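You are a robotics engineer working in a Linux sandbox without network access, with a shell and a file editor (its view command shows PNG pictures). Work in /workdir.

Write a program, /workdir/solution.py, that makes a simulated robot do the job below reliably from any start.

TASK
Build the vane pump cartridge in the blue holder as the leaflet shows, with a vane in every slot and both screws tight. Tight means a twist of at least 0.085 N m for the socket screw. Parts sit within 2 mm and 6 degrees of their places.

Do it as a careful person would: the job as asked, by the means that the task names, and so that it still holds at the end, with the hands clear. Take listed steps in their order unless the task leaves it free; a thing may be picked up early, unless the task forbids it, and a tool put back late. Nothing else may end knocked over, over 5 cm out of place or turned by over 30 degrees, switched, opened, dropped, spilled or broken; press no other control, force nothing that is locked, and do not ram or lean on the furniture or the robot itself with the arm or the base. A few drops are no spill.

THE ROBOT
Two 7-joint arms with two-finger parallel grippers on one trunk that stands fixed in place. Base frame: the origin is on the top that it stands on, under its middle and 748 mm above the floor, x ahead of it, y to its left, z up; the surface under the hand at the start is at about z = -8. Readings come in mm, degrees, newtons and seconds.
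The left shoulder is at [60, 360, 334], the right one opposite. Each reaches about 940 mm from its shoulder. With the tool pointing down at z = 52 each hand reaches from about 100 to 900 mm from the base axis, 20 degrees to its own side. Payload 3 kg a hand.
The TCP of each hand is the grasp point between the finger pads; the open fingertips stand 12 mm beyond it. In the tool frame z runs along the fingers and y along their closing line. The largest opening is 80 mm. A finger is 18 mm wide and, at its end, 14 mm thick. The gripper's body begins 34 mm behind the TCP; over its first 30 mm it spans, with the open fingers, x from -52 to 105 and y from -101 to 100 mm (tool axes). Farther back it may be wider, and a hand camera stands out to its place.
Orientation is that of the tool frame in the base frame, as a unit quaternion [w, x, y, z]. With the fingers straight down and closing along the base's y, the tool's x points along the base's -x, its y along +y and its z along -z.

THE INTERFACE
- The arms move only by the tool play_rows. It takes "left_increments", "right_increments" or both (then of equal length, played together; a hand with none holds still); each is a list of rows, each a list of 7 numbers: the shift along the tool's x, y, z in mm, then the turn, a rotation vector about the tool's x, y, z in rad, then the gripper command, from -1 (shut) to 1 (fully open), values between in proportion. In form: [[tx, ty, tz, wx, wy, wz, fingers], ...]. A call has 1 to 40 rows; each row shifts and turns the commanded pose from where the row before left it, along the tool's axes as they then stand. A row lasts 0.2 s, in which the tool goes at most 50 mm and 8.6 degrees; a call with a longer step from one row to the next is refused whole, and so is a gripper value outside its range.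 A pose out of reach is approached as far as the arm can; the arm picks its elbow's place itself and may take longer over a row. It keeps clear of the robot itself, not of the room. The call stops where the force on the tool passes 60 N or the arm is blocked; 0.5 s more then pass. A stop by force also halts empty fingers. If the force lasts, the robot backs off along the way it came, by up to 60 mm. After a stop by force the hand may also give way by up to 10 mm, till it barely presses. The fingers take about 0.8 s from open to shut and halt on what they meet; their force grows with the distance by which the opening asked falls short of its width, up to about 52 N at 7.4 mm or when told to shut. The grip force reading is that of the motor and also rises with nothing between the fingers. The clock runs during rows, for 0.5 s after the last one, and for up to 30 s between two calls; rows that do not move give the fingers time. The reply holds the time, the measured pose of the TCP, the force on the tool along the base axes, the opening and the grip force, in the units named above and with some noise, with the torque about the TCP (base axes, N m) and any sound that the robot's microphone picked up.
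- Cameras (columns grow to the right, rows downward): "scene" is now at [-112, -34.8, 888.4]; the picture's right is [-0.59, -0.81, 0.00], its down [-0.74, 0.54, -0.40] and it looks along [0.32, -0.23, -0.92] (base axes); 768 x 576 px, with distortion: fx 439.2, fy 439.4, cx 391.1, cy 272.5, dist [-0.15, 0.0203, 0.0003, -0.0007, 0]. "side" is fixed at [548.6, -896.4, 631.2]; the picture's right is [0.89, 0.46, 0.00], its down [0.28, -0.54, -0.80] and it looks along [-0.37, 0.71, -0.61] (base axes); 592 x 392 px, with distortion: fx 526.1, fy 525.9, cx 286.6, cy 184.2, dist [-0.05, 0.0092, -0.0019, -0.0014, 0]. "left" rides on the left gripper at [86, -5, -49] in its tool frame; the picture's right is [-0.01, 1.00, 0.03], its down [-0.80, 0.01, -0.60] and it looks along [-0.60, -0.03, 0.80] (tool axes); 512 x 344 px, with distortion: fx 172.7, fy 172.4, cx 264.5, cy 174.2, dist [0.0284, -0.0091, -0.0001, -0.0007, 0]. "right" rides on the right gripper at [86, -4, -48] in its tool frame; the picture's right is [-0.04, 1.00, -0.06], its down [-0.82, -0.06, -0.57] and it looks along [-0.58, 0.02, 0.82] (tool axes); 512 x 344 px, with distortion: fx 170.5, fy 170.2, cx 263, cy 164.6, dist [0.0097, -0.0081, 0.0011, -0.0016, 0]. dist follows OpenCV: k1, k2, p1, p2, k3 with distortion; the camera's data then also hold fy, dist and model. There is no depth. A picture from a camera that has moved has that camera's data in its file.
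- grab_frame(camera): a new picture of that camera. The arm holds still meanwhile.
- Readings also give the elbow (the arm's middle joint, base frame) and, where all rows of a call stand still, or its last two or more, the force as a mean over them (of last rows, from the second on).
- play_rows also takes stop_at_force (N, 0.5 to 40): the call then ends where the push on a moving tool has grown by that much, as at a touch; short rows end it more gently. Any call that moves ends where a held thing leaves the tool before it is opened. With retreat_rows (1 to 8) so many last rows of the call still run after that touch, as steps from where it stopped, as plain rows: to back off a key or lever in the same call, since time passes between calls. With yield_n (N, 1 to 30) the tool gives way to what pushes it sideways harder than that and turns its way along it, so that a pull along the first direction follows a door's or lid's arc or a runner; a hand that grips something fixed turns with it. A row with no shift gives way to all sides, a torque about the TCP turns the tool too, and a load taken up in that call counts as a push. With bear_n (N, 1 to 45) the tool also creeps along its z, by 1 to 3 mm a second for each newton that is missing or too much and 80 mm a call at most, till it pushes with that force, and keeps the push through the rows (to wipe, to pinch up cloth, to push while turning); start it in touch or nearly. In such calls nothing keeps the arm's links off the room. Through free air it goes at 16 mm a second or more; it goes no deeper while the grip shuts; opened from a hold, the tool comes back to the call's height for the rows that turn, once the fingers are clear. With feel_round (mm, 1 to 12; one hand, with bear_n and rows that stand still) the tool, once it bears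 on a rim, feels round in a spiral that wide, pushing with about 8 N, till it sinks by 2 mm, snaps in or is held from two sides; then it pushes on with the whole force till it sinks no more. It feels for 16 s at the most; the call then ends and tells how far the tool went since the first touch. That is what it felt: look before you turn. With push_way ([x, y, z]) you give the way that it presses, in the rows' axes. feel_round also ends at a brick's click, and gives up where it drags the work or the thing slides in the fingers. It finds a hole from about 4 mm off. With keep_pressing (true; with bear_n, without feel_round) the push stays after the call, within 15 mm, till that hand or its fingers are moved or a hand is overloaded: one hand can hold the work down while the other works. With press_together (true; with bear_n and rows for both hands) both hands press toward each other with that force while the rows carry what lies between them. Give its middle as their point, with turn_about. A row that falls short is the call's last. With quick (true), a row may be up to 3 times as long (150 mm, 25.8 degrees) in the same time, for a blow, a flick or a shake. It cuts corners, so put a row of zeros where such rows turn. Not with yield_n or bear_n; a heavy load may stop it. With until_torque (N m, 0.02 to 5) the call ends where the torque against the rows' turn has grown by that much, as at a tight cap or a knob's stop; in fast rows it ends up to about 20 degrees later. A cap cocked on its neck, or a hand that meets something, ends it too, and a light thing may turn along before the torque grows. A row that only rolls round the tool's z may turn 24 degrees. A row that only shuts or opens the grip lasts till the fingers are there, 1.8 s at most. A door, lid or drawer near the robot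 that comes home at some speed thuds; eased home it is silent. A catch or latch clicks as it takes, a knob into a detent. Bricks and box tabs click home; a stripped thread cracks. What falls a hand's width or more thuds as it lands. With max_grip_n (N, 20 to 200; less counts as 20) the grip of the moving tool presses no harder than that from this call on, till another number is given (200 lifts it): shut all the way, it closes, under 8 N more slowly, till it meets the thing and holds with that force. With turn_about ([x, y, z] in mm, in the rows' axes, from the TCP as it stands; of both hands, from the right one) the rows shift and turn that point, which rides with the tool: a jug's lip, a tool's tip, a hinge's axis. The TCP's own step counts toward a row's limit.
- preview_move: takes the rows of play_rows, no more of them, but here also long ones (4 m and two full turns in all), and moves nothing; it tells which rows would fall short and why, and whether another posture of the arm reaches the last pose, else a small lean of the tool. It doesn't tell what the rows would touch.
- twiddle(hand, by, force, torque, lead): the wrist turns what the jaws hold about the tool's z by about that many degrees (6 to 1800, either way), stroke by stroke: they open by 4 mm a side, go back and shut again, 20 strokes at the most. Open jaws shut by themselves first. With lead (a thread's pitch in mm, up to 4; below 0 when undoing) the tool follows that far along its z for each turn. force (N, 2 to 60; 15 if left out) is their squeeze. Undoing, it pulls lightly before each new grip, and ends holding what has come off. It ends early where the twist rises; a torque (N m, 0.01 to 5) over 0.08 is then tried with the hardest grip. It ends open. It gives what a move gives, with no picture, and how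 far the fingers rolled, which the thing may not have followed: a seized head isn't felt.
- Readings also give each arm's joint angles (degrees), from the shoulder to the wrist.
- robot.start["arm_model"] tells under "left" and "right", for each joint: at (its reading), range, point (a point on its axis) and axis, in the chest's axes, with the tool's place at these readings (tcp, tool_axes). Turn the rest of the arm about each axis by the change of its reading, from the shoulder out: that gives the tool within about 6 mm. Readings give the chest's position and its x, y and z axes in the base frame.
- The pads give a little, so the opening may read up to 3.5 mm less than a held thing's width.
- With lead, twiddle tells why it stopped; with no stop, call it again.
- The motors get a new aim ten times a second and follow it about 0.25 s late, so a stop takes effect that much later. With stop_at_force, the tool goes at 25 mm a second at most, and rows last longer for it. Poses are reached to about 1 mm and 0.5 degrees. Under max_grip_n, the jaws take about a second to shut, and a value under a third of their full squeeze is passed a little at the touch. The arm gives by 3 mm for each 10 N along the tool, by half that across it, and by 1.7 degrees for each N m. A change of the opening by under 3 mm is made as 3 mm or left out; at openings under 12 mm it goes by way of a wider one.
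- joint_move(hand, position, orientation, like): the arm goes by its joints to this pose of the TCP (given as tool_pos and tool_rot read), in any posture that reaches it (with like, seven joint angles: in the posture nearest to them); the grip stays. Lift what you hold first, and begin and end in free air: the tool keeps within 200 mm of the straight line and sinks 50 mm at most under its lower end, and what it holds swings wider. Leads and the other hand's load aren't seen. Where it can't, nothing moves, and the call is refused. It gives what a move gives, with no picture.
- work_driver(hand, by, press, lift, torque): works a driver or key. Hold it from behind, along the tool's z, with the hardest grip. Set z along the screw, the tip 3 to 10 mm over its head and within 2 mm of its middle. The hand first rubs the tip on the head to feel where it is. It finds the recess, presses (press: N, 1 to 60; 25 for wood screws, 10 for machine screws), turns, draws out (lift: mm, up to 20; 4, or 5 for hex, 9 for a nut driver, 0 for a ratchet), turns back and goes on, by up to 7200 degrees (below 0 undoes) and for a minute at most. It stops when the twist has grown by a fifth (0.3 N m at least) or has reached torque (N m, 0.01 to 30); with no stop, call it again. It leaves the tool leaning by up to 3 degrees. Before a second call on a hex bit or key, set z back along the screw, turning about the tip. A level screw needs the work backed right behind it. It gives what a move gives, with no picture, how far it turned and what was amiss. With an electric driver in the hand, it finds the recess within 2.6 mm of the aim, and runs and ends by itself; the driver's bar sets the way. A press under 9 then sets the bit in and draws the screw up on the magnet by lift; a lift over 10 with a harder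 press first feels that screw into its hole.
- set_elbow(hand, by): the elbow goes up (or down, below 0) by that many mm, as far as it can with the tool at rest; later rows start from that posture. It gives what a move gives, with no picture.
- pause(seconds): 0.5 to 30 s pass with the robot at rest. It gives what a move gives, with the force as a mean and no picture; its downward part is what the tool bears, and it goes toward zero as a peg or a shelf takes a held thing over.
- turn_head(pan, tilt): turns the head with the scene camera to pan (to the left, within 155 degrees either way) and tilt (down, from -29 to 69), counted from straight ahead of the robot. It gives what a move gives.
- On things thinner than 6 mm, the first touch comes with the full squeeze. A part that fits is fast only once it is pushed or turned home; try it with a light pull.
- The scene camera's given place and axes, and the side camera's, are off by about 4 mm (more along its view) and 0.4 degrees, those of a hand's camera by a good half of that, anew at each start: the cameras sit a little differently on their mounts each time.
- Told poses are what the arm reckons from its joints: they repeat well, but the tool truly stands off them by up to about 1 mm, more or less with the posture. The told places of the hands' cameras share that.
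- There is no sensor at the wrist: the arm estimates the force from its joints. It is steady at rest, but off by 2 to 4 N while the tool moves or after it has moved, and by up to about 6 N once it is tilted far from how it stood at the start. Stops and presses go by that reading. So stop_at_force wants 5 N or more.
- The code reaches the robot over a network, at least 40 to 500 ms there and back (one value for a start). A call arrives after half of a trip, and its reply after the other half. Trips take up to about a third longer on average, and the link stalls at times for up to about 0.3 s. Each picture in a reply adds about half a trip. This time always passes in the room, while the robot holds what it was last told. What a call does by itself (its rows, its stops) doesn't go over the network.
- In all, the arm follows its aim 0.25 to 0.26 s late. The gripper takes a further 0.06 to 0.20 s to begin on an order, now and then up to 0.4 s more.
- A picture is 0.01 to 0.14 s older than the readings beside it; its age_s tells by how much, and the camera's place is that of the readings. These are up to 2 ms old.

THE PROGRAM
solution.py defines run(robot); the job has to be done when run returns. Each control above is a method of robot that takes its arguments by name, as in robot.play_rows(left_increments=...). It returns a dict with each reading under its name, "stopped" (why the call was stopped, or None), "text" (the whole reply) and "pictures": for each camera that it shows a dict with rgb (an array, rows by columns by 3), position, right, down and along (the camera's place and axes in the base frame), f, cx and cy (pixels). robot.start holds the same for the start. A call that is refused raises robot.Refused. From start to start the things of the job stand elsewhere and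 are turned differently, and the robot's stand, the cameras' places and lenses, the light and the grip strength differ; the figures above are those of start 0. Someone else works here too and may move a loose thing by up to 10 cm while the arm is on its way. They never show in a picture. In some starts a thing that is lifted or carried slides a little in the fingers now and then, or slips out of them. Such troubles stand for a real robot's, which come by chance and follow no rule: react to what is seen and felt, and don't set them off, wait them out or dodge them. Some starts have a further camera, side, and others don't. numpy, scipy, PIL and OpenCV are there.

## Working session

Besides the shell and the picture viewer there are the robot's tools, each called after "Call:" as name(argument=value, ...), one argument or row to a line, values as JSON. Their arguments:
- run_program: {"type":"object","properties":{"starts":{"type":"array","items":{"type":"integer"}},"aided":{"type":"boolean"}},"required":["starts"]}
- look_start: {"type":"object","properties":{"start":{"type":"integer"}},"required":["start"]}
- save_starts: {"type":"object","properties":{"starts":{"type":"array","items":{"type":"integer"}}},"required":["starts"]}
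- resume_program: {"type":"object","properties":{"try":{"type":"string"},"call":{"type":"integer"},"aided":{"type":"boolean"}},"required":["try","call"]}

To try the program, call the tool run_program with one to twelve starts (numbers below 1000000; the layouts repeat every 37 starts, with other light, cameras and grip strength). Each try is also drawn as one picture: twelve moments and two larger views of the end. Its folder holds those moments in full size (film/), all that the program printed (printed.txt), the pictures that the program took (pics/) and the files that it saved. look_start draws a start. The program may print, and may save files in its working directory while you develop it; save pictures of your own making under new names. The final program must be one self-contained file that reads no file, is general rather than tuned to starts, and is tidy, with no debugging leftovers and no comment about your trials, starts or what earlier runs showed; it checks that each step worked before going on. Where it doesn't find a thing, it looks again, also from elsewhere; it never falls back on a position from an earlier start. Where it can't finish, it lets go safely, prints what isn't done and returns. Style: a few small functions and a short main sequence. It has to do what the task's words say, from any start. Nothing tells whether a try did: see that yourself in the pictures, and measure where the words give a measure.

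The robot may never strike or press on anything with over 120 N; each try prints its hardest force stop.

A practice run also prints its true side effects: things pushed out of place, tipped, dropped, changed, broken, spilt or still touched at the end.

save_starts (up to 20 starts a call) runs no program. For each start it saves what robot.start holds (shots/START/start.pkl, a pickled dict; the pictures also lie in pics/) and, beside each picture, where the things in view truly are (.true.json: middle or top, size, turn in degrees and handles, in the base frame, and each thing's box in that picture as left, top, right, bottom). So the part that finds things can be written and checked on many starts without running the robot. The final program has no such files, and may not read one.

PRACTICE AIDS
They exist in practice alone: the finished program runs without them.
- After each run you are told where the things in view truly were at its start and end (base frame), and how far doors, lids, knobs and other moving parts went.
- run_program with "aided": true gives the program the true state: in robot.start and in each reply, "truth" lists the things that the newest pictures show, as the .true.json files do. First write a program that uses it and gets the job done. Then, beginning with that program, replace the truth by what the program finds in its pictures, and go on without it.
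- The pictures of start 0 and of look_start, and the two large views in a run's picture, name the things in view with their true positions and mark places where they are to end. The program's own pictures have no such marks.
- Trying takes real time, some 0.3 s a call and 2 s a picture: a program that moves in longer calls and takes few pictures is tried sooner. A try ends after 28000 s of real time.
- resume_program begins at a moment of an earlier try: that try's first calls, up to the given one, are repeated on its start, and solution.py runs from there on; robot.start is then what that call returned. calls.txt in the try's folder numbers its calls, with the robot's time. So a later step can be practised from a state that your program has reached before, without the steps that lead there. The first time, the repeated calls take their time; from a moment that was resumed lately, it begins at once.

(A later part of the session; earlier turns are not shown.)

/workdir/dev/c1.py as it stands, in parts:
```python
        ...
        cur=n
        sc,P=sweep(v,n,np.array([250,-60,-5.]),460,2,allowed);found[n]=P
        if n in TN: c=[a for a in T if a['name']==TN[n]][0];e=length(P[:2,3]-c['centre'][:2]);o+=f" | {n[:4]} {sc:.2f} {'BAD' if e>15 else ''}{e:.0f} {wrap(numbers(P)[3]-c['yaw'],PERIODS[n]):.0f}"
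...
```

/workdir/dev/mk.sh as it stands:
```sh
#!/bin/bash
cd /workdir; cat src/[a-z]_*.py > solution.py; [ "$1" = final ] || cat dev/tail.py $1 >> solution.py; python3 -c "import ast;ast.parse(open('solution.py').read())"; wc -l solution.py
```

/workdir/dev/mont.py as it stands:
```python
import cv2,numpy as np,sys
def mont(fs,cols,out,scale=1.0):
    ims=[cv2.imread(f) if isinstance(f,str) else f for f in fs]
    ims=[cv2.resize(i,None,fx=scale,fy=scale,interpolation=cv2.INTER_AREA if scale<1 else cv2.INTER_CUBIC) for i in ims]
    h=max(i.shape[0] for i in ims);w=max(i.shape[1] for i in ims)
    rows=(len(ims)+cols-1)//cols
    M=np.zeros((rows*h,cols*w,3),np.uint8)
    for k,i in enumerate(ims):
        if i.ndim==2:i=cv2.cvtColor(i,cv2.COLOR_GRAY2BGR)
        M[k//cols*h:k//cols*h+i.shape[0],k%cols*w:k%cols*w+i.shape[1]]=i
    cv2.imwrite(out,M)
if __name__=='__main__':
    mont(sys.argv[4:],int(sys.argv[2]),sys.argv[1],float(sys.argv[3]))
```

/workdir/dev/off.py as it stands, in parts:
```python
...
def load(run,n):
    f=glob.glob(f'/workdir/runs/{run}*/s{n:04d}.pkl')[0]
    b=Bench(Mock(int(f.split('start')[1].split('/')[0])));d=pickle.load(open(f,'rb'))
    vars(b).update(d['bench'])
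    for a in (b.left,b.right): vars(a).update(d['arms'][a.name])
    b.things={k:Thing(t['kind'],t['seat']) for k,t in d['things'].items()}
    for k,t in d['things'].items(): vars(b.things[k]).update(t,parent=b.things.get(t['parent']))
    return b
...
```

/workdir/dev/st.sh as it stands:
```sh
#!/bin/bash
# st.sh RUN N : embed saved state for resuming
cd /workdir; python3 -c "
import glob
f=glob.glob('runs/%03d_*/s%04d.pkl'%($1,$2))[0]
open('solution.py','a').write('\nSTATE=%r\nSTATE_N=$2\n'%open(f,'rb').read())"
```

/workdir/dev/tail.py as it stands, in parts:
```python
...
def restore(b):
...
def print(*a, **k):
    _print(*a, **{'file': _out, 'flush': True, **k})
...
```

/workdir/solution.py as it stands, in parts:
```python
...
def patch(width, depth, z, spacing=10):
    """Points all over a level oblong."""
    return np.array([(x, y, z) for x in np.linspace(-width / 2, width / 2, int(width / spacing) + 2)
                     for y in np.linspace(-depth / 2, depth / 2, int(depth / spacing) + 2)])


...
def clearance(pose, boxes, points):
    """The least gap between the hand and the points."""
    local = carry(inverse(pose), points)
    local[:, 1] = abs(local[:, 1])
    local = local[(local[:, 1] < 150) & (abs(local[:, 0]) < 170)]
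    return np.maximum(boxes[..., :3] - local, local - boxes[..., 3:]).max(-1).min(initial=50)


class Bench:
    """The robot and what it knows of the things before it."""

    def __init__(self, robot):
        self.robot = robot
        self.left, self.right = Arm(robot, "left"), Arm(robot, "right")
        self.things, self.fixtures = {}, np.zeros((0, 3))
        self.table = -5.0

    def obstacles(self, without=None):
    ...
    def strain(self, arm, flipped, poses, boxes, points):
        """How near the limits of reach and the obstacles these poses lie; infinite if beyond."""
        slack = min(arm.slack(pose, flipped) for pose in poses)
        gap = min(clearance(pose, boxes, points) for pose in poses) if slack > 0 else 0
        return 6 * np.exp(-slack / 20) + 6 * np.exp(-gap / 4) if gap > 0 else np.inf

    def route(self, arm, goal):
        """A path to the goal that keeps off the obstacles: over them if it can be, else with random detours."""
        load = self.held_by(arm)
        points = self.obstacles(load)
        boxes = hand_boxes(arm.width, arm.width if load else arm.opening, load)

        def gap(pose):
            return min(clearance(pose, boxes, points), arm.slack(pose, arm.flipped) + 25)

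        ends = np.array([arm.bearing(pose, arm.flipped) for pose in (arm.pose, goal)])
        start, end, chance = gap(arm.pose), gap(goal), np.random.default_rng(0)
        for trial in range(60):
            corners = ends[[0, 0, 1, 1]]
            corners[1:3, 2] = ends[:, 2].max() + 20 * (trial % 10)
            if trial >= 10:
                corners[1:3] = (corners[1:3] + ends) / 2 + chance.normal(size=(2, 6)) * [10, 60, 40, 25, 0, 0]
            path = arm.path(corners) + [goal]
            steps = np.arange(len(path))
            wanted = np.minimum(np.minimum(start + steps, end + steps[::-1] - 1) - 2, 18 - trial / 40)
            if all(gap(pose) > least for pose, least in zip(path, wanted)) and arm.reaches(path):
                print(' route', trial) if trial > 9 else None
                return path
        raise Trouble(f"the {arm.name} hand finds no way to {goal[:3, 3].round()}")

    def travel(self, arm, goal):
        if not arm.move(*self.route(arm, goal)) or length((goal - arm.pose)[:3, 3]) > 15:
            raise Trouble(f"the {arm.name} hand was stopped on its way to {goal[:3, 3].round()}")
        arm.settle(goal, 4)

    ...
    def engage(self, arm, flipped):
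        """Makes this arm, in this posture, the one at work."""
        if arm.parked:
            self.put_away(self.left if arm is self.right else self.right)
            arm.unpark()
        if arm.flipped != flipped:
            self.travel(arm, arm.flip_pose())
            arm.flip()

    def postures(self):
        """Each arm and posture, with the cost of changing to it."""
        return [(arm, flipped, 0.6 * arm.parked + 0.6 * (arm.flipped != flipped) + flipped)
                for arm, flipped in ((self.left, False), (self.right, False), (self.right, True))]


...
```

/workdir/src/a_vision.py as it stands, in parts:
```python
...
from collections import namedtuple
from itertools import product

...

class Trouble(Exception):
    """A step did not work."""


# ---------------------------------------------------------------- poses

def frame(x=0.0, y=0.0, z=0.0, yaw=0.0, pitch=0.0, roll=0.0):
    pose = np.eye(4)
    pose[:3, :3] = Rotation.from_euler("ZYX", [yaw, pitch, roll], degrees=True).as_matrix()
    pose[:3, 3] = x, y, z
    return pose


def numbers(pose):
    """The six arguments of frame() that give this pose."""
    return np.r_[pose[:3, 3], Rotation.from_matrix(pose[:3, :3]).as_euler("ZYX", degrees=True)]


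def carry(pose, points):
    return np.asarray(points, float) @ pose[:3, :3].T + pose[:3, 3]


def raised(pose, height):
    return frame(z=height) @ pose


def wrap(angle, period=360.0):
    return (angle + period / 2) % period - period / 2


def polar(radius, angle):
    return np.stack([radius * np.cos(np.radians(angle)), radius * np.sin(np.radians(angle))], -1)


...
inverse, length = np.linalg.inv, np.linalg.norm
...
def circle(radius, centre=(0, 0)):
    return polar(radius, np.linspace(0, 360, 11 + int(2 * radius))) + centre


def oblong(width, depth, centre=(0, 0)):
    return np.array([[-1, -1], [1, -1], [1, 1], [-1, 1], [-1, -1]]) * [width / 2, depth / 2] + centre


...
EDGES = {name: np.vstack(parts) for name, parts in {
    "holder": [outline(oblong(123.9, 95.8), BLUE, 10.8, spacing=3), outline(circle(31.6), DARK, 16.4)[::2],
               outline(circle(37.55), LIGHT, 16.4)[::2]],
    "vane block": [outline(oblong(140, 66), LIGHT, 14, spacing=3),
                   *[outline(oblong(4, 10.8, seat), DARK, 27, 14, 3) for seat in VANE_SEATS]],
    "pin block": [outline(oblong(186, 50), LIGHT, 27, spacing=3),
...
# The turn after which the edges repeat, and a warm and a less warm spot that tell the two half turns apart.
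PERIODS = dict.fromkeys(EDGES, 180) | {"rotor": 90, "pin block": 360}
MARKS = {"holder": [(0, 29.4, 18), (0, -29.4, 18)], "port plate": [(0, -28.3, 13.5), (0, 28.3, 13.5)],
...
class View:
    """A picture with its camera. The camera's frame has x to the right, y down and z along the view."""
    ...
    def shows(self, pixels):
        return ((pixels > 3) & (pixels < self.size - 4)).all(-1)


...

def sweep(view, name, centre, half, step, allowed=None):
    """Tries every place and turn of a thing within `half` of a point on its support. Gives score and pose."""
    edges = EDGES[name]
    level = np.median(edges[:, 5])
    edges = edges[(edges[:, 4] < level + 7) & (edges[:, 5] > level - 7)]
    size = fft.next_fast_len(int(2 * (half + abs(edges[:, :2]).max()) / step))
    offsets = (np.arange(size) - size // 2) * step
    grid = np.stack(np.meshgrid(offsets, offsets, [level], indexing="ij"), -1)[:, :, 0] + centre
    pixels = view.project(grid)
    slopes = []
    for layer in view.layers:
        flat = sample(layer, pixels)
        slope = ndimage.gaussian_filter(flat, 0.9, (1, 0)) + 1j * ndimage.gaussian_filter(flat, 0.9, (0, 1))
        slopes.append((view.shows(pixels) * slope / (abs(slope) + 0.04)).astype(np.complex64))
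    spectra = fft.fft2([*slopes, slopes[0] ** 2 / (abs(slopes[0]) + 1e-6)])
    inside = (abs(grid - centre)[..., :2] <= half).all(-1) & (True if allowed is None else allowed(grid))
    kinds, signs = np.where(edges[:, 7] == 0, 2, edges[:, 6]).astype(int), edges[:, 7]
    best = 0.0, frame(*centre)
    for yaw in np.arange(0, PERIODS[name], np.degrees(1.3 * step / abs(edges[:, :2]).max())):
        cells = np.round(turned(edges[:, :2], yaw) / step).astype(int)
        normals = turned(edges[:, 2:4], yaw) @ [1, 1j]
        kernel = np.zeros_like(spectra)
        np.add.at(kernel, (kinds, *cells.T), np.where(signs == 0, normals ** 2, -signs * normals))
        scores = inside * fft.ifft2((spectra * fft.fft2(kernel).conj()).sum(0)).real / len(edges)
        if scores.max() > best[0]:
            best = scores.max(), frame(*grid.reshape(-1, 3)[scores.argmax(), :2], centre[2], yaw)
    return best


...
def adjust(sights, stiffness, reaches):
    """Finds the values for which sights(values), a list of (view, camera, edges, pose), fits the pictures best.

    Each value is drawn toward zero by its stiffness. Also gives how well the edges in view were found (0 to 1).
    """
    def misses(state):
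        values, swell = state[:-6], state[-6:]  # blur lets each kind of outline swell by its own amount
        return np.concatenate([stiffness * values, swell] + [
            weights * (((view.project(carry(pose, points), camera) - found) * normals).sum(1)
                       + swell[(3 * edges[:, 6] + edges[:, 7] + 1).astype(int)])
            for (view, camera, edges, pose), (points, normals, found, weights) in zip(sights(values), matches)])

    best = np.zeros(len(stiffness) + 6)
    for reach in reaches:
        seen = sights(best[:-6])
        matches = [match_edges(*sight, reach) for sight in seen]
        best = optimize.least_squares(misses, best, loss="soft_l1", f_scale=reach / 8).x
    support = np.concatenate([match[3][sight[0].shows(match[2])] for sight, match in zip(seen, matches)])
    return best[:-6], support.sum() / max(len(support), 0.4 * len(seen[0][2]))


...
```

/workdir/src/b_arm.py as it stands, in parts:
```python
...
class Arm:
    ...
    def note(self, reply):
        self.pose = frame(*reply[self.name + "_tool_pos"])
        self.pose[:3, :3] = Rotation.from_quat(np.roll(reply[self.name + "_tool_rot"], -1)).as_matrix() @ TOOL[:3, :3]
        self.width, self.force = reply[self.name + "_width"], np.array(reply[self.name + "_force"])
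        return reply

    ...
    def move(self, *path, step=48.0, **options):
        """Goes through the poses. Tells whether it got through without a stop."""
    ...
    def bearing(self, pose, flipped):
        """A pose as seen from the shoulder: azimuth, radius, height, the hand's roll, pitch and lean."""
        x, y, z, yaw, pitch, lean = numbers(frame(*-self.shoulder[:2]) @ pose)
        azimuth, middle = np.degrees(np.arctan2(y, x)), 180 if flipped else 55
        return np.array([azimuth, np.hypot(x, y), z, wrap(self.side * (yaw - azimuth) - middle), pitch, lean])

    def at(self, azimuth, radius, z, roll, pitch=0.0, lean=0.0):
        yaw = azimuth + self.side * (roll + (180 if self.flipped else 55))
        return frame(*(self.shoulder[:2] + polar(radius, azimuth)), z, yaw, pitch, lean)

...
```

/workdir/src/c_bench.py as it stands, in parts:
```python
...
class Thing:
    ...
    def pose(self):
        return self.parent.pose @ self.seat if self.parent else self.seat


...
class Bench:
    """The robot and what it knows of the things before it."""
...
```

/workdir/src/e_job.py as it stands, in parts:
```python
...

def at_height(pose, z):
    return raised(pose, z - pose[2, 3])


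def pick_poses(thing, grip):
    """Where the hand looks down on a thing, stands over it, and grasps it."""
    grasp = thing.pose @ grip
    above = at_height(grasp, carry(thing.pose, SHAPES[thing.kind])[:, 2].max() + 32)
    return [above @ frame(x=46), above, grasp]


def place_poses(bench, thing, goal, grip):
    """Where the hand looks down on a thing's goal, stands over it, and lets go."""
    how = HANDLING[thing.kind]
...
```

View /workdir/out/m.png

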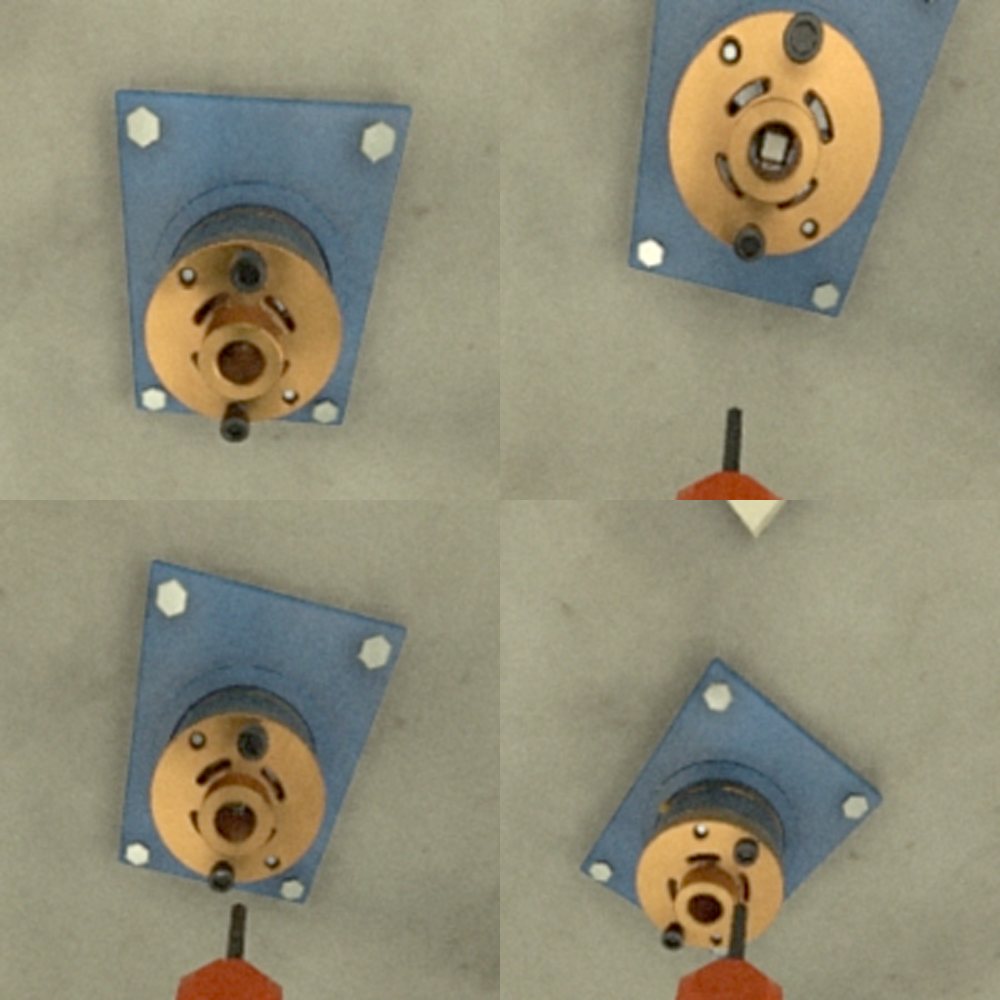

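```bash
cd /workdir
cat > dev/x1.py <<'E'
def _run(robot):
    b = Bench(robot); restore(b); a = b.right
    c = b.things['screw 1'].pose[:3, 3]; over = a.pose.copy()
    def show(tag):
        s = min([t for t in robot.truth if 'screw' in t['name']], key=lambda t: length(t['centre'][:2] - c[:2]))
        k = [t for t in robot.truth if 'key' in t['name']][0]
        print(tag, robot.last['clock'], numbers(inverse(over) @ a.pose).round(1), a.force, robot.last['right_wrist_torque'][2], 'S', s['centre'], s['yaw'], s['tilt'], 'K', (np.array(k['centre']) - a.pose[:3, 3]).round(), k['tilt'], (robot.last['stopped'] or '')[:70])
    robot.grab_frame(camera='right')
    az, r, z, roll = a.bearing(over, False)[:4]
    def turn(z, r0, r1): return [a.at(az, r, z, x) for x in np.linspace(r0, r1, 4)[1:]]
    a.move(*turn(z, roll, 120)); show('wound')
    a.move(raised(a.pose, -16), step=3, stop_at_force=6); show('touch')
    for i in range(10):
        a.move(*turn(a.pose[2, 3], 120, -120), bear_n=8, until_torque=0.2); show('turn')
        a.move(raised(a.pose, 8))
        a.move(*turn(a.pose[2, 3], a.bearing(a.pose, False)[3], 120))
        a.move(raised(a.pose, -12), step=3, stop_at_force=6); show('touch')
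E
dev/mk.sh dev/x1.py; dev/st.sh 28 348
```

```text
913 solution.py
```

Call:
resume_program(
  try="028_start16",
  call=348,
  aided=true,
)

```text
start 16: the program ran to its end; ended at 579 s after 2 calls; force stops 0; side effects: vp key is still touched; picture: runs/029_start16/film.png
truly, at the start (base frame, mm): notched port plate middle [457.0, -27.0, -1.0], turned 28.0 degrees; slotted rotor middle [170.0, 82.0, 4.0], turned 42.0 degrees; cam ring middle [213.0, -34.0, 4.0], turned 80.0 degrees; hubbed pressure plate middle [374.0, 146.0, 5.0], turned 67.0 degrees; vane middle [256.0, -223.0, 9.0], turned 157.0 degrees; vane middle [242.0, -256.0, 9.0], turned 157.0 degrees; vane middle [228.0, -290.0, 9.0], turned 157.0 degrees; vane middle [213.0, -323.0, 9.0], turned 157.0 degrees; vane middle [289.0, -237.0, 9.0], turned 157.0 degrees; vane middle [275.0, -271.0, 9.0], turned 157.0 degrees; vane middle [261.0, -304.0, 9.0], turned 157.0 degrees; vane middle [247.0, -337.0, 9.0], turned 157.0 degrees; dowel pin middle [407.0, -159.0, 20.0], turned -112.0 degrees; dowel pin middle [406.0, -193.0, 20.0], turned -105.0 degrees; socket screw middle [404.0, -227.0, 23.0], turned 109.0 degrees; socket screw middle [403.0, -261.0, 23.0], turned -125.0 degrees
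truly, at the end (base frame, mm): notched port plate middle [314.0, -43.0, 11.0], turned -82.0 degrees; slotted rotor middle [314.0, -42.0, 30.0], turned 96.0 degrees; cam ring middle [314.0, -43.0, 30.0], turned 98.0 degrees; hubbed pressure plate middle [314.0, -43.0, 55.0], turned 97.0 degrees; vane middle [318.0, -29.0, 30.0], turned -106.0 degrees; vane middle [310.0, -56.0, 30.0], turned 74.0 degrees; vane middle [308.0, -30.0, 30.0], turned 119.0 degrees; vane middle [214.0, -322.0, 9.0], turned 157.0 degrees; vane middle [327.0, -36.0, 30.0], turned 30.0 degrees; vane middle [300.0, -50.0, 30.0], turned 30.0 degrees; vane middle [321.0, -54.0, 30.0], turned 119.0 degrees; vane middle [247.0, -336.0, 9.0], turned 157.0 degrees; dowel pin middle [334.0, -59.0, 27.0], turned -88.0 degrees; dowel pin middle [295.0, -27.0, 28.0], turned -55.0 degrees; socket screw middle [311.0, -18.0, 41.0], turned 123.0 degrees; socket screw middle [317.0, -67.0, 41.0], turned -99.0 degrees
```

```bash
cd /workdir && sed -E 's/ +/ /g;s/\.0\b//g' runs/029_start16/out.txt | cut -c1-200
```

```text
Traceback (most recent call last):
 File "solution.py", line 862, in run
 _run(r)
 ~~~~^^^
 File "solution.py", line 907, in _run
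 a.move(*turn(z, roll, 120)); show('wound')
 ~~~~^^^^^^^^^
 File "solution.py", line 902, in show
 k = [t for t in robot.truth if 'key' in t['name']][0]
 ~~~~~~~~~~~~~~~~~~~~~~~~~~~~~~~~~~~~~~~~~~~~~~^^^
IndexError: list index out of range

calls 350 cpu 0
```

```bash
cd /workdir && sed -i "s/k = \[t for t in robot.truth if 'key' in t\['name'\]\]\[0\]/k = ([t for t in robot.truth if 'key' in t['name']] + [s])[0]/" dev/x1.py; dev/mk.sh dev/x1.py; dev/st.sh 28 348
```

```text
913 solution.py
```

Call:
resume_program(
  try="028_start16",
  call=348,
  aided=true,
)

```text
start 16: the program ran to its end; ended at 741 s after 43 calls; force stops 0; side effects: vp key is still touched; picture: runs/030_start16/film.png
truly, at the start (base frame, mm): notched port plate middle [457.0, -27.0, -1.0], turned 28.0 degrees; slotted rotor middle [170.0, 82.0, 4.0], turned 42.0 degrees; cam ring middle [213.0, -34.0, 4.0], turned 80.0 degrees; hubbed pressure plate middle [374.0, 146.0, 5.0], turned 67.0 degrees; vane middle [256.0, -223.0, 9.0], turned 157.0 degrees; vane middle [242.0, -256.0, 9.0], turned 157.0 degrees; vane middle [228.0, -290.0, 9.0], turned 157.0 degrees; vane middle [213.0, -323.0, 9.0], turned 157.0 degrees; vane middle [289.0, -237.0, 9.0], turned 157.0 degrees; vane middle [275.0, -271.0, 9.0], turned 157.0 degrees; vane middle [261.0, -304.0, 9.0], turned 157.0 degrees; vane middle [247.0, -337.0, 9.0], turned 157.0 degrees; dowel pin middle [407.0, -159.0, 20.0], turned -112.0 degrees; dowel pin middle [406.0, -193.0, 20.0], turned -105.0 degrees; socket screw middle [404.0, -227.0, 23.0], turned 109.0 degrees; socket screw middle [403.0, -261.0, 23.0], turned -125.0 degrees
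truly, at the end (base frame, mm): notched port plate middle [314.0, -42.0, 11.0], turned -83.0 degrees; cam ring middle [314.0, -42.0, 30.0], turned 97.0 degrees; hubbed pressure plate middle [314.0, -42.0, 55.0], turned 96.0 degrees; vane middle [214.0, -322.0, 9.0], turned 157.0 degrees; vane middle [247.0, -336.0, 9.0], turned 157.0 degrees; socket screw middle [311.0, -18.0, 40.0], turned 19.0 degrees; socket screw middle [317.0, -67.0, 41.0], turned -100.0 degrees; t-handle hex key middle [312.0, -16.0, 107.0], turned -131.0 degrees; pin block middle [404.0, -231.0, 6.0], turned -93.0 degrees; vane block middle [252.0, -279.0, -1.0], turned -113.0 degrees; leaflet middle [627.0, 0.0, 121.0], turned -80.0 degrees
```

```bash
cd /workdir && sed -E 's/ +/ /g;s/\.0\b//g' runs/030_start16/out.txt | cut -c1-200
```

```text
wound 578.9 [ 0.5 -0.1 -0.1 122.8 0.2 -0.2] [ 0.9 0.1 -1.4] -0.27 S [311, -18, 41] 123 0 K [ 1. 1. -33.] 1 
touch 580.9 [ 0.5 -0.5 -9.5 123.3 0.2 -0.2] [0.1 1.2 0.8] -0.15 S [311, -18, 41] 123 0 K [ 1. 2. -33.] 1 stopped in row 6 (right hand): the force on the tool changed by as muc
turn 589.1 [ -0.7 -1. -9.8 -117.4 -0.2 0.6] [-1.1 0.2 9.5] -0.08 S [311, -18, 41] 105 0 K [ -1. 1. -33.] 0 
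touch 599.1 [ -0.7 -0.1 -9.5 122.5 0.2 -0.1] [-0.7 -0.2 0.9] -0.04 S [311, -18, 41] 105 0 K [ 1. 1. -33.] 1 stopped in row 4 (right hand): the force on the tool changed by as muc
turn 606.4 [ 0.9 -0.8 -9.9 -117.1 -0.2 0.2] [ 0.5 -0.8 5.5] -0.09 S [311, -18, 41] 51 0 K [ -1. 0. -33.] 0 
touch 616.4 [ 0. -0.7 -9.8 122.8 0.1 -0. ] [-0.7 1. -1.3] 0 S [311, -18, 41] 51 0 K [ 2. 1. -33.] 1 stopped in row 4 (right hand): the force on the tool changed by as muc
turn 623.6 [ -1.1 0.2 -11.2 -116.9 -0.2 -0.5] [-0.9 -3.5 6.9] -0.27 S [311, -18, 40] -24 0 K [ -1. 0. -33.] 1 
touch 633.1 [ -0.4 -0. -9.8 122.8 -0.1 0. ] [-0.3 1.9 0.5] -0.23 S [311, -18, 40] -24 0 K [ 1. 1. -33.] 0 stopped in row 3 (right hand): the force on the tool changed by as muc
turn 642.5 [ -0.3 0.5 -13.7 -72. -0.1 0. ] [-0.9 0.4 0.1] -0.15 S [311, -18, 40] -57 0 K [ -0. -0. -34.] 1 stopped in row 27 (right hand): the torque grew by the amount asked; t
touch 651.4 [ 0.4 -1.1 -10. 122.7 0.1 0.1] [-2.1 1. -0.4] -0.22 S [311, -18, 40] -57 0 K [ 1. 0. -33.] 0 stopped in row 4 (right hand): the force on the tool changed by as muc
turn 658.7 [ 0.8 0.3 -9.9 -35.1 -0.4 -0.1] [-3. -1. 0.6] -0.07 S [311, -18, 40] -67 0 K [ -0. -2. -33.] 0 stopped in row 23 (right hand): the torque grew by the amount asked; t
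touch 666.6 [ -0.1 -0.2 -10.2 122.8 0.3 0.2] [ 0. 1.6 -1.6] -0.13 S [311, -18, 40] -67 0 K [ 1. 0. -33.] 1 stopped in row 5 (right hand): the force on the tool changed by as muc
turn 674.3 [ 0.4 -1.4 -10.1 -117. 0.1 0.2] [-0.3 1.6 7.3] -0.09 S [311, -18, 40] -100 0 K [ -1. -0. -33.] 1 
touch 683.6 [ 0.5 -1.1 -6.7 122.7 0. -0.1] [-1.8 1.2 -0.8] -0.15 S [311, -18, 40] -100 0 K [ 1. 0. -36.] 0 stopped in row 3 (right hand): the force on the tool changed by as muc
turn 687.7 [ 0. 0.5 -7.1 8. -0. -0.3] [0.3 1.3 0. ] -0.21 S [311, -18, 40] -143 0 K [ 1. -1. -36.] 0 stopped in row 17 (right hand): the torque grew by the amount asked; t
touch 694.6 [ 0.2 -0.3 -6.9 123.3 0.4 -0. ] [-0.6 0.9 0.6] -0.17 S [311, -18, 40] -143 0 K [ 1. 1. -36.] 0 stopped in row 5 (right hand): the force on the tool changed by as muc
turn 699.9 [ 0.2 -0.6 -7. 19.9 0.1 -0.2] [-1.9 0.5 1.2] 0.09 S [311, -18, 40] -179 0 K [ 1. -1. -36.] 0 stopped in row 15 (right hand): the torque grew by the amount asked; t
touch 706.7 [ 0.7 -0.5 -7. 122.6 0.4 -0. ] [ 0.1 0.6 -0.7] -0.05 S [311, -18, 40] -179 0 K [ 1. 0. -36.] 0 stopped in row 4 (right hand): the force on the tool changed by as muc
turn 714 [ -0.3 -0. -7.2 -117.1 -0.3 0.1] [-0.9 -1.2 6.4] -0.25 S [311, -18, 40] 107 0 K [ -1. -0. -37.] 0 
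touch 723.6 [ 0.6 -0.4 -7.3 123.2 -0.5 -0. ] [-1.5 -0.2 0.2] -0.01 S [311, -18, 40] 107 0 K [ 1. 0. -36.] 1 stopped in row 5 (right hand): the force on the tool changed by as muc
turn 731.2 [ -1.2 0.8 -10.9 -117.2 -0.3 0. ] [-1.1 -1.3 -1.4] -0.17 S [311, -18, 40] 19 0 K [ -0. -0. -36.] 0 
touch 741.3 [ -0.5 0.7 -7.5 122.7 0. 0.5] [-1.1 -1.1 -0.5] -0.06 S [311, -18, 40] 19 0 K [ 1. 1. -37.] 0 stopped in row 3 (right hand): the force on the tool changed by as muc
calls 391 cpu 0
```

```bash
cd /workdir
cat > dev/x1.py <<'E'
def _run(robot):
    b = Bench(robot); restore(b); a = b.right
    c = b.things['screw 1'].pose[:3, 3]; over = a.pose.copy()
    def show(tag):
        r = robot.last
        robot.grab_frame(camera='scene')
        s = min([t for t in robot.truth if 'screw' in t['name']] or [dict(centre=c, yaw=0)], key=lambda t: length(t['centre'][:2] - c[:2]))
        k = ([t for t in robot.truth if 'key' in t['name']] + [s])[0]
        print(tag, r.get('clock'), numbers(inverse(over) @ a.pose).round(1), 'S', s['centre'], s['yaw'], 'K', (np.array(k['centre']) - a.pose[:3, 3]).round(), k.get('tilt'), r.get('turned'), r['stopped'], r.get('heard'))
    robot.grab_frame(camera='right')
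    a.move(raised(a.pose, -3))
    for torque in (0.15, 0.15, 0.25, 0.5, 1.0):
        for i in range(10):
            r = a.note(robot.work_driver(hand='right', by=7200, press=10, lift=5, torque=torque)); show(torque)
            if i == 0 and torque == 0.25: print(r['text'][-400:])
            tip = a.pose @ frame(z=-76)
            a.move(frame(*numbers(tip)[:4]) @ frame(z=76))
            if r['stopped'] and 'recess' not in r['stopped']: break
            if r['stopped']: a.move(raised(a.pose, 8))
E
dev/mk.sh dev/x1.py; dev/st.sh 28 348
```

```text
915 solution.py
```

Call:
resume_program(
  try="028_start16",
  call=348,
  aided=true,
)

```text
start 16: the program ran to its end; ended at 824 s after 26 calls; force stops 0; side effects: vp key is still touched; picture: runs/031_start16/film.png
truly, at the start (base frame, mm): notched port plate middle [457.0, -27.0, -1.0], turned 28.0 degrees; slotted rotor middle [170.0, 82.0, 4.0], turned 42.0 degrees; cam ring middle [213.0, -34.0, 4.0], turned 80.0 degrees; hubbed pressure plate middle [374.0, 146.0, 5.0], turned 67.0 degrees; vane middle [256.0, -223.0, 9.0], turned 157.0 degrees; vane middle [242.0, -256.0, 9.0], turned 157.0 degrees; vane middle [228.0, -290.0, 9.0], turned 157.0 degrees; vane middle [213.0, -323.0, 9.0], turned 157.0 degrees; vane middle [289.0, -237.0, 9.0], turned 157.0 degrees; vane middle [275.0, -271.0, 9.0], turned 157.0 degrees; vane middle [261.0, -304.0, 9.0], turned 157.0 degrees; vane middle [247.0, -337.0, 9.0], turned 157.0 degrees; dowel pin middle [407.0, -159.0, 20.0], turned -112.0 degrees; dowel pin middle [406.0, -193.0, 20.0], turned -105.0 degrees; socket screw middle [404.0, -227.0, 23.0], turned 109.0 degrees; socket screw middle [403.0, -261.0, 23.0], turned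 -125.0 degrees
truly, at the end (base frame, mm): notched port plate middle [314.0, -42.0, 11.0], turned -86.0 degrees; slotted rotor middle [314.0, -42.0, 30.0], turned 95.0 degrees; cam ring middle [314.0, -42.0, 30.0], turned 94.0 degrees; hubbed pressure plate middle [314.0, -42.0, 55.0], turned 94.0 degrees; vane middle [214.0, -322.0, 9.0], turned 157.0 degrees; vane middle [247.0, -336.0, 9.0], turned 157.0 degrees; dowel pin middle [333.0, -59.0, 27.0], turned -92.0 degrees; socket screw middle [312.0, -17.0, 35.0], turned 51.0 degrees; socket screw middle [316.0, -66.0, 41.0], turned -103.0 degrees; t-handle hex key middle [313.0, -17.0, 99.0], turned 138.0 degrees; pin block middle [404.0, -231.0, 6.0], turned -93.0 degrees; vane block middle [252.0, -279.0, -1.0], turned -113.0 degrees; leaflet middle [627.0, 0.0, 121.0], turned -80.0 degrees
```

```bash
cd /workdir && sed -E 's/ +/ /g;s/\.0\b//g' runs/031_start16/out.txt | cut -c1-300
```

```text
 #351 work_driver {'turned': 606}
0.15 640.4 [ -2.5 2.9 -2.2 -133.6 -0.8 0.2] S [311, -18, 39] 152 K [ 0. 0. -37.] 1 606 None None
 #354 work_driver {'turned': 718}
0.15 698.3 [ -2.3 2.4 -4.9 -122.4 -0.6 0.1] S [311, -18, 37] 160 K [ -0. 0. -36.] 1 718 None None
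 #357 work_driver {'turned': 731}
0.15 746.1 [ -2.6 2.7 -6.7 -107. -1.1 0.1] S [311, -18, 35] 165 K [ 0. 0. -36.] 1 731 None None
 #360 work_driver {'stopped': 'the twist has grown', 'turned': 19}
0.15 769.1 [ -2.3 1. -15.8 -33.1 -1.5 -0.1] S [312, -18, 35] 105 K [ -0. -0. -36.] 1 19 the twist has grown None
 #363 work_driver {'stopped': 'the twist has grown', 'turned': 5}
0.15 787.5 [ -1.6 0.9 -15.9 19.2 -1.2 -0.4] S [312, -18, 35] 97 K [ 1. 0. -36.] 1 5 the twist has grown None
 #366 work_driver {'stopped': 'the twist has grown', 'turned': 5}
0.25 798.3 [ -0.8 0.5 -16.3 6. -0.7 -0.2] S [312, -18, 35] 83 K [ 0. -1. -36.] 1 5 the twist has grown None
28, -0.56, -0.004]
right_force: [-0.2, 1.3, 0.3]
right_wrist_torque: [-0.19, -0.11, -0.2]
right_width: 15.8
right_gripper_force: 29.6
right_joint angles: [42.9, 1.4, 10.7, 152, 0.4, 26.2, -58.7]
right_elbow: [115, -288.1, 647.9]
chest position: [-0.1, 0.2, 333.9]
chest axes: [[1, 0, 0], [0, 1, 0], [0, 0, 1]]
head pan, tilt: [0, 68.7]
turned: 5
stopped: the twist has grown
 #369 work_driver {'stopped': 'the twist has grown', 'turned': 4}
0.5 808.4 [ 0. -0.3 -16. -21. -0.2 -0.6] S [312, -17, 35] 61 K [ -0. -1. -36.] 0 4 the twist has grown None
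 #372 work_driver {'stopped': 'the grip bears no more twist', 'turned': 5}
1 822.6 [ -0.4 -0.4 -16.1 32.2 -0.7 -0.4] S [312, -17, 35] 51 K [ 1. -0. -36.] 1 5 the grip bears no more twist None
calls 374 cpu 1
```

```bash
cd /workdir
cp -r src src_old && python3 - <<'E'
p='src/a_vision.py';s=open(p).read()
s=s.replace('''class Trouble(Exception):
    """A step did not work."""
''','''class Trouble(Exception):
    """A step did not work."""


class Missing(Trouble):
    """A thing is not where it was last seen."""
''')
s=s.replace('''def wrap(angle''','''def at_height(pose, z):
    return raised(pose, z - pose[2, 3])


def upright(pose):
    return frame(*numbers(pose)[:4])


def distance(pose, other):
    return length((pose - other)[:3, 3])


def wrap(angle''')
s=s.replace('''def sweep(view, name, centre, half, step, allowed=None):
    """Tries every place and turn of a thing within `half` of a point on its support. Gives score and pose."""
    edges = EDGES[name]
''','''def sweep(view, name, guess, half, step, turn=180, allowed=None):
    """Tries every place within `half` and every turn within `turn` of a guess. Gives the best score and pose."""
    edges, centre, turn = EDGES[name], guess[:3, 3], min(turn, PERIODS[name] / 2)
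''')
s=s.replace('''    best = 0.0, frame(*centre)
    for yaw in np.arange(0, PERIODS[name], np.degrees(1.3 * step / abs(edges[:, :2]).max())):''','''    best = 0.0, guess
    for yaw in numbers(guess)[3] + np.arange(-turn, turn, np.degrees(1.3 * step / abs(edges[:, :2]).max())):''')
s=s.replace('''| {"rotor": 90, "pin block": 360}''','''| {"rotor": 90}''')
s=s.replace('''    support = np.concatenate([match[3][sight[0].shows(match[2])] for sight, match in zip(seen, matches)])
    return best[:-6], support.sum() / max(len(support), 0.4 * len(seen[0][2]))
''','''    facing = np.vstack([edges[:, 2:4] ** 2 for _, _, edges, _ in seen])
    shown = np.concatenate([sight[0].shows(match[2]) for sight, match in zip(seen, matches)])
    found = np.concatenate([match[3] for match in matches])
    return best[:-6], min(found @ facing / np.maximum(shown @ facing, 0.3 * facing.sum(0)))
''')
s=s.replace('''Also gives how well the edges in view were found (0 to 1).''','''Also gives the support: how well the edges in view were found,
    from 0 to 1, in the worse of the thing's two directions.''')
open(p,'w').write(s)
E
cat > src/b_arm.py <<'E'


# ---------------------------------------------------------------- arms

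TOOL = frame(pitch=180)  # the tool frame of the interface, in the hand's frame


class Arm:
    """One arm with its hand and camera. With the wrist flipped, it reaches in close to its own base."""

    def __init__(self, robot, name):
        self.robot, self.name = robot, name
        self.side = 1 if name == "right" else -1
        self.shoulder = np.add(robot.start["arm_model"][name]["point"][1], robot.start["chest position"])
        self.ready = frame(380, -300, 400) if name == "right" else frame(250, 90, 400)
        self.opening, self.flipped, self.parked = 80.0, False, False
        self.load, self.hold = None, 0.0
        self.correction = np.eye(4)
        self.note(robot.start)
        self.mount = inverse(self.pose) @ View(robot.start["pictures"][name]).camera

    def note(self, reply):
        """Takes the readings from a reply, and sees that the load is still held."""
        self.pose = frame(*reply[self.name + "_tool_pos"])
        self.pose[:3, :3] = Rotation.from_quat(np.roll(reply[self.name + "_tool_rot"], -1)).as_matrix() @ TOOL[:3, :3]
        self.width, self.joints = reply[self.name + "_width"], reply[self.name + "_joint angles"]
        if self.load and (self.width < 0.5 * self.hold or "left the tool" in str(reply.get("stopped"))):
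            thing, self.load = self.load, None
            thing.seat, thing.parent, thing.fallen = upright(thing.pose), None, True
            raise Trouble(f"the {thing.kind} slipped out of the fingers")
        return reply

    def rows(self, path, step, turn):
        rows, here = [], self.pose
        for goal in path:
            change = inverse(here @ TOOL) @ goal @ TOOL
            shift, twist = change[:3, 3], Rotation.from_matrix(change[:3, :3]).as_rotvec()
            count = int(max(length(shift) / step, np.degrees(length(twist)) / turn)) + 1
            rows += [[*Rotation.from_rotvec(-twist * i / count).apply(shift / count), *(twist / count),
                      min(self.opening / 40 - 1, 1)] for i in range(count)]
            here = goal
        return np.array(rows).tolist()

    def reaches(self, path):
        rows = self.rows(path[::-1 - len(path) // 36][::-1], 1000, 90)
        return "every row is in reach" in self.robot.preview_move(**{self.name + "_increments": rows})["text"]

    def move(self, *path, step=35.0, **options):
        """Goes through the poses. Tells whether it got through without a stop."""
        rows = self.rows(path, step, 8.4)
        for first in range(0, len(rows), 40):
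            reply = self.note(self.robot.play_rows(**{self.name + "_increments": rows[first:first + 40]}, **options))
            if reply["stopped"]:
                return False
        return True

    def touch(self, pose, force=8):
        """Goes slowly toward a pose. Tells whether it met something."""
        return not self.move(pose, step=4, stop_at_force=force)

    def press(self, force, **options):
        self.move(*[self.pose] * 6, bear_n=force, **options)

    def settle(self, pose, within, below=0.0):
        """Nudges the hand till the point so far below its TCP stands right. The joints stick, so it takes tries."""
        for _ in range(6):
            miss = carry(pose - self.pose, [0, 0, -below])
            if length(miss[:2]) < within and abs(miss[2]) < max(within, 0.8):
                return
            self.move(frame(*0.8 * miss) @ self.pose)
            within *= 1.15

    def set_fingers(self, opening):
        self.opening = opening
        self.move(*[self.pose] * 3)

    def grasp(self, thing, width):
        self.set_fingers(0)
        if not width - 2.2 < self.width < width + 1:
            found = self.width
            self.set_fingers(max(found, width) + 12)
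            raise Missing(f"the fingers closed to {found} mm on the {thing.kind}")
        seat = inverse(self.pose) @ thing.pose
        seat[1, 3] = 0
        self.load, self.hold, thing.parent, thing.seat = thing, self.width, self, seat

    def release(self, parent, seat):
        thing, self.load = self.load, None
        thing.parent, thing.seat = parent, seat
        self.set_fingers(self.hold + 11)

    def look(self):
        view = View(self.robot.grab_frame(camera=self.name)["pictures"][self.name])
        view.hand, view.width = view.camera @ inverse(self.mount), self.width
        view.camera = view.camera @ self.correction
        return view

    def bearing(self, pose, flipped):
        """A pose as seen from the shoulder: azimuth, radius, height, the hand's roll, pitch and lean."""
        x, y, z, yaw, pitch, lean = numbers(frame(*-self.shoulder[:2]) @ pose)
        azimuth, middle = np.degrees(np.arctan2(y, x)), 180 if flipped else 55
        return np.array([azimuth, np.hypot(x, y), z, wrap(self.side * (yaw - azimuth) - middle), pitch, lean])

    def at(self, azimuth, radius, z, roll, pitch=0.0, lean=0.0):
        yaw = azimuth + self.side * (roll + (180 if self.flipped else 55))
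        return frame(*(self.shoulder[:2] + polar(radius, azimuth)), z, yaw, pitch, lean)

    def slack(self, pose, flipped):
        """How far a pose lies within the arm's reach, in mm or degrees."""
        azimuth, radius, z, roll = self.bearing(pose @ frame(z=207), flipped)[:4]
        span = np.hypot(radius + (60 if flipped else -80), z - self.shoulder[2])
        headroom = 572 - z - 0.86 * radius if flipped else np.inf
        return min(span - 200, 712 - span, 135 - abs(roll), 150 - abs(azimuth), headroom)

    def path(self, corners):
        """The poses of a path that goes round the shoulder from bearing to bearing."""
        path = []
        for a, b in zip(corners, corners[1:]):
            azimuth, radius, z, roll, pitch, lean = b - a
            way = length([np.radians(azimuth) * max(a[1], b[1]), radius, z])
            count = int(np.ceil(max(way / 33, length([azimuth + self.side * roll, pitch, lean]) / 7.8) - 0.02))
            path += [self.at(*(a + (b - a) * (i + 1) / count)) for i in range(count)]
        return path

    def take_posture(self, pose, like):
        orientation = np.roll(Rotation.from_matrix((pose @ TOOL)[:3, :3]).as_quat(), 1)
        self.note(self.robot.joint_move(hand=self.name, position=pose[:3, 3].tolist(),
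                                        orientation=orientation.tolist(), like=like))

    def flip_pose(self):
        return self.at(-100, 230, 150, -90) if self.flipped else self.at(-100, 340, 200, 35)

    def flip(self):
        """Flips the wrist over, beside the robot. The hand has to stand at flip_pose()."""
        self.flipped = not self.flipped
        self.take_posture(self.flip_pose(), [-112, 0, 0, 158, -145, -20, 45] if self.flipped
                          else [-100, -20, 0, 165, 0, 40, -90])

    def unwind(self):
        """Undoes the twist that the upper arm gathers over many moves. The hand has to stand at its ready pose."""
        if abs(self.joints[2]) > 35:
            self.take_posture(self.ready, [10, -45, 0, 146, 0, 77, 10] if self.side > 0
                              else [55, -42, 0, 146, 0, 76, 55])

    def park(self):
        """Lifts the hand out of the way of the other arm and of the scene camera."""
        over = [at_height(self.ready, 620)] if self.side < 0 else []
        self.move(at_height(self.pose, max(400, self.pose[2, 3])), *over, frame(330, -330 * self.side, 620), step=48)
        self.parked = True

    def unpark(self):
        self.move(at_height(self.ready, 620), self.ready, step=48)
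        self.parked = False
E
cat > src/c_bench.py <<'E'


# ---------------------------------------------------------------- the bench

def patch(width, depth, z, spacing=10):
    """Points all over a level oblong."""
    return np.array([(x, y, z) for x in np.linspace(-width / 2, width / 2, int(width / spacing) + 2)
                     for y in np.linspace(-depth / 2, depth / 2, int(depth / spacing) + 2)])


def drum(radius, *heights):
    return np.array([(x, y, z) for z in heights for x, y in circle(radius)[::2 if radius < 40 else 4]])


SHAPES = {name: np.vstack(parts) for name, parts in {
    "holder": [patch(124, 96, 12), patch(112, 84, 16, 200), drum(38, 17), drum(32, 17), drum(5.5, 40, 56),
               drum(3, 23) + [0, 29.4, 0]],
    "vane block": [patch(140, 66, 14)], "pin block": [patch(186, 50, 27)],
    "port plate": [drum(30, 0, 14), drum(20, 14)], "pressure plate": [drum(30, 0, 12), drum(12, 26)],
    "cam ring": [drum(30, 0, 24), drum(22, 24)], "rotor": [drum(18.5, 0, 24), drum(9, 24)],
    "vane": [patch(10, 3, 0), patch(10, 3, 23.5)], "dowel": [drum(2.5, 0, 15, 30, 46)],
    "screw": [drum(3, 0, 20), drum(5, 51)], "key": [drum(3, 0, 30), patch(72, 17, 84)],
}.items()}

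MAST = np.vstack([drum(55, 20, 55), patch(190, 70, 95) - [25, 0, 0], patch(190, 70, 110) - [25, 0, 0],
                  *[patch(44, 44, z, 30) - [0.23 * (z - 105), 0, 0] for z in range(110, 500, 25)]])
ARM_BASE = np.vstack([drum(99, *range(20, 300, 40)), drum(125, 330)])


class Thing:
    """Something on the bench. Its seat is its pose on its parent (a thing or an arm), or on the table."""

    def __init__(self, kind, seat, parent=None):
        self.kind, self.seat, self.parent, self.fallen = kind, seat, parent, False

    @property
    def pose(self):
        return self.parent.pose @ self.seat if self.parent else self.seat

    @property
    def points(self):
        return carry(self.pose, SHAPES[self.kind])


def hand_boxes(opening, other_opening, load=None):
    """Boxes round one half of a hand that moves between two openings, and round its load: lowest, highest x, y, z."""
    near, far = sorted((opening / 2, other_opening / 2))
    boxes = [[-9, near, -12, 9, far + 14, 10], [-11, near, 10, 11, far + 25, 34], [-32, -1, 34, 32, 104, 135],
             [30, -1, 42, 53, 18, 88], [-120, -1, 42, -30, 22, 105], [-48, -1, 135, 48, 48, 265]]
    if load:
        points = carry(load.seat, SHAPES[load.kind])
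        boxes.append([*points.min(0), *points.max(0)])
    return np.array(boxes)[:, None]


def clearance(pose, boxes, points):
    """The least gap between the hand and the points."""
    local = carry(inverse(pose), points)
    local[:, 1] = abs(local[:, 1])
    local = local[(local[:, 1] < 135) & (abs(local[:, 0] + 33) < 117) & (local[:, 2] > boxes[..., 2].min() - 30)]
    return np.maximum(boxes[..., :3] - local, local - boxes[..., 3:]).max(-1).min(initial=30)


class Bench:
    """The robot and what it knows of the things before it."""

    def __init__(self, robot):
        self.robot = robot
        self.left, self.right = Arm(robot, "left"), Arm(robot, "right")
        self.things, self.leaflet, self.dead_ends = {}, np.zeros((0, 3)), []
        self.table, self.scene_error = -5.0, np.zeros(3)

    def other(self, arm):
        return self.left if arm is self.right else self.right

    def obstacles(self, *without):
        bases = [ARM_BASE + arm.shoulder * [1, 1, 0] for arm in (self.left, self.right)]
        things = [thing.points for thing in self.things.values() if thing not in without and not thing.fallen]
        return np.vstack([self.leaflet, MAST, *bases, *things])

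    def strain(self, arm, flipped, poses, boxes, points):
        """How near the limits of reach and the obstacles these poses lie; infinite if beyond."""
        slack = min(arm.slack(pose, flipped) for pose in poses)
        if slack < 0 or any(posture == (arm, flipped) and distance(pose, end) < 10 and length((pose - end)[:3, :3]) < 0.3
                            for posture, end in self.dead_ends for pose in poses):
            return np.inf
        gap = min(clearance(pose, boxes, points) for pose in poses)
        return 6 * np.exp(-slack / 20) + 6 * np.exp(-gap / 4) if gap > 0 else np.inf

    def give_up(self, arm, goal):
        """Notes that the arm does not get to a pose, so that the next plan avoids it."""
        self.dead_ends.append(((arm, arm.flipped), goal))
        raise Trouble(f"the {arm.name} hand finds no way to {goal[:3, 3].round()}")

    def routes(self, arm, goal):
        """Paths to the goal that keep off the obstacles: over them if it can be, else with random detours."""
        points = self.obstacles(arm.load)
        boxes = hand_boxes(arm.width, arm.width if arm.load else arm.opening, arm.load)

        def gap(pose):
            return min(clearance(pose, boxes, points), arm.slack(pose, arm.flipped) + 25)

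        ends = np.array([arm.bearing(pose, arm.flipped) for pose in (arm.pose, goal)])
        first, last, chance = gap(arm.pose), gap(goal), np.random.default_rng(0)
        for trial in range(500):
            corners = ends[[0, 0, 1, 1]]
            corners[1:3, 2] = ends[:, 2].max() + 20 * (trial % 8)
            if trial >= 8:
                corners[1:3] = (corners[1:3] + ends) / 2 + chance.normal(size=(2, 6)) * [10, 60, 40, 25, 0, 0]
                corners[:, 2] = np.maximum(corners[:, 2], ends[:, 2].min())
            path = arm.path(corners) + [goal]
            steps = np.arange(len(path))
            wanted = np.minimum(np.minimum(first + steps, last + steps[::-1] - 1) - 2, 18 - trial / 35)
            if all(gap(pose) > least for pose, least in zip(path, wanted)):
                yield path

    def travel(self, arm, goal):
        """Goes round the obstacles to a pose in free air."""
        path = next(filter(arm.reaches, islice(self.routes(arm, goal), 12)), None)
        if path is None:
            self.give_up(arm, goal)
        if not arm.move(*path) or distance(goal, arm.pose) > 15:
            raise Missing(f"the {arm.name} hand was stopped on its way to {goal[:3, 3].round()}")
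        shoulder, twist = np.sin(np.radians(arm.joints[1:3]))
        if abs(shoulder * twist) > 0.25 and not arm.flipped:
            arm.note(self.robot.set_elbow(hand=arm.name, by=200))
        arm.settle(goal, 4)

    def put_away(self, arm):
        if not arm.parked:
            self.engage(arm, False)
            self.travel(arm, arm.ready)
            arm.unwind()
            arm.park()

    def engage(self, arm, flipped):
        """Makes this arm, in this posture, the one at work."""
        if arm.parked:
            self.put_away(self.other(arm))
            arm.unpark()
        if arm.flipped != flipped:
            self.travel(arm, arm.flip_pose())
            arm.flip()

    def postures(self):
        """Each arm and posture, with the cost of changing to it."""
        return [(arm, flipped, 0.8 * arm.parked + 0.8 * (arm.flipped != flipped) + flipped)
                for arm, flipped in ((self.left, False), (self.right, False), (self.right, True))]

    def look_at(self, arm, above):
        """Takes a picture from near a pose, with the camera as nearly over the TCP's place as there is room."""
        boxes = hand_boxes(arm.width, arm.width if arm.load else arm.opening, arm.load)
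        points = self.obstacles(arm.load)
        ahead = upright(above)[:3, 0]
        shift = min((0, 12, 24, 35, 46),
                    key=lambda x: self.strain(arm, arm.flipped, [frame(*x * ahead) @ above], boxes, points) - x / 12)
        self.travel(arm, frame(*shift * ahead) @ above)
        return arm.look()
E
sed -i 's/from itertools import product/from itertools import islice, product/' src/a_vision.py
cd dev; sed -i 's/sweep(v,n,np.array(\[250,-60,-5.\]),460,2,allowed)/sweep(v,n,frame(250,-60,-5),460,2,allowed=allowed)/' c1.py; ls ../runs/01[67]*/pics | head -20; ls ../out/*.txt
```

```text
../runs/016_start13/pics:
000_left.json
000_left.png
000_right.json
000_right.png
000_scene.json
000_scene.png
000_side.json
000_side.png
005_scene.json
005_scene.png
012_left.json
012_left.png
017_left.json
017_left.png
021_left.json
021_left.png
032_right.json
032_right.png
037_right.json
../out/a.txt
../out/b.txt
../out/c1a.txt
../out/c1b.txt
```

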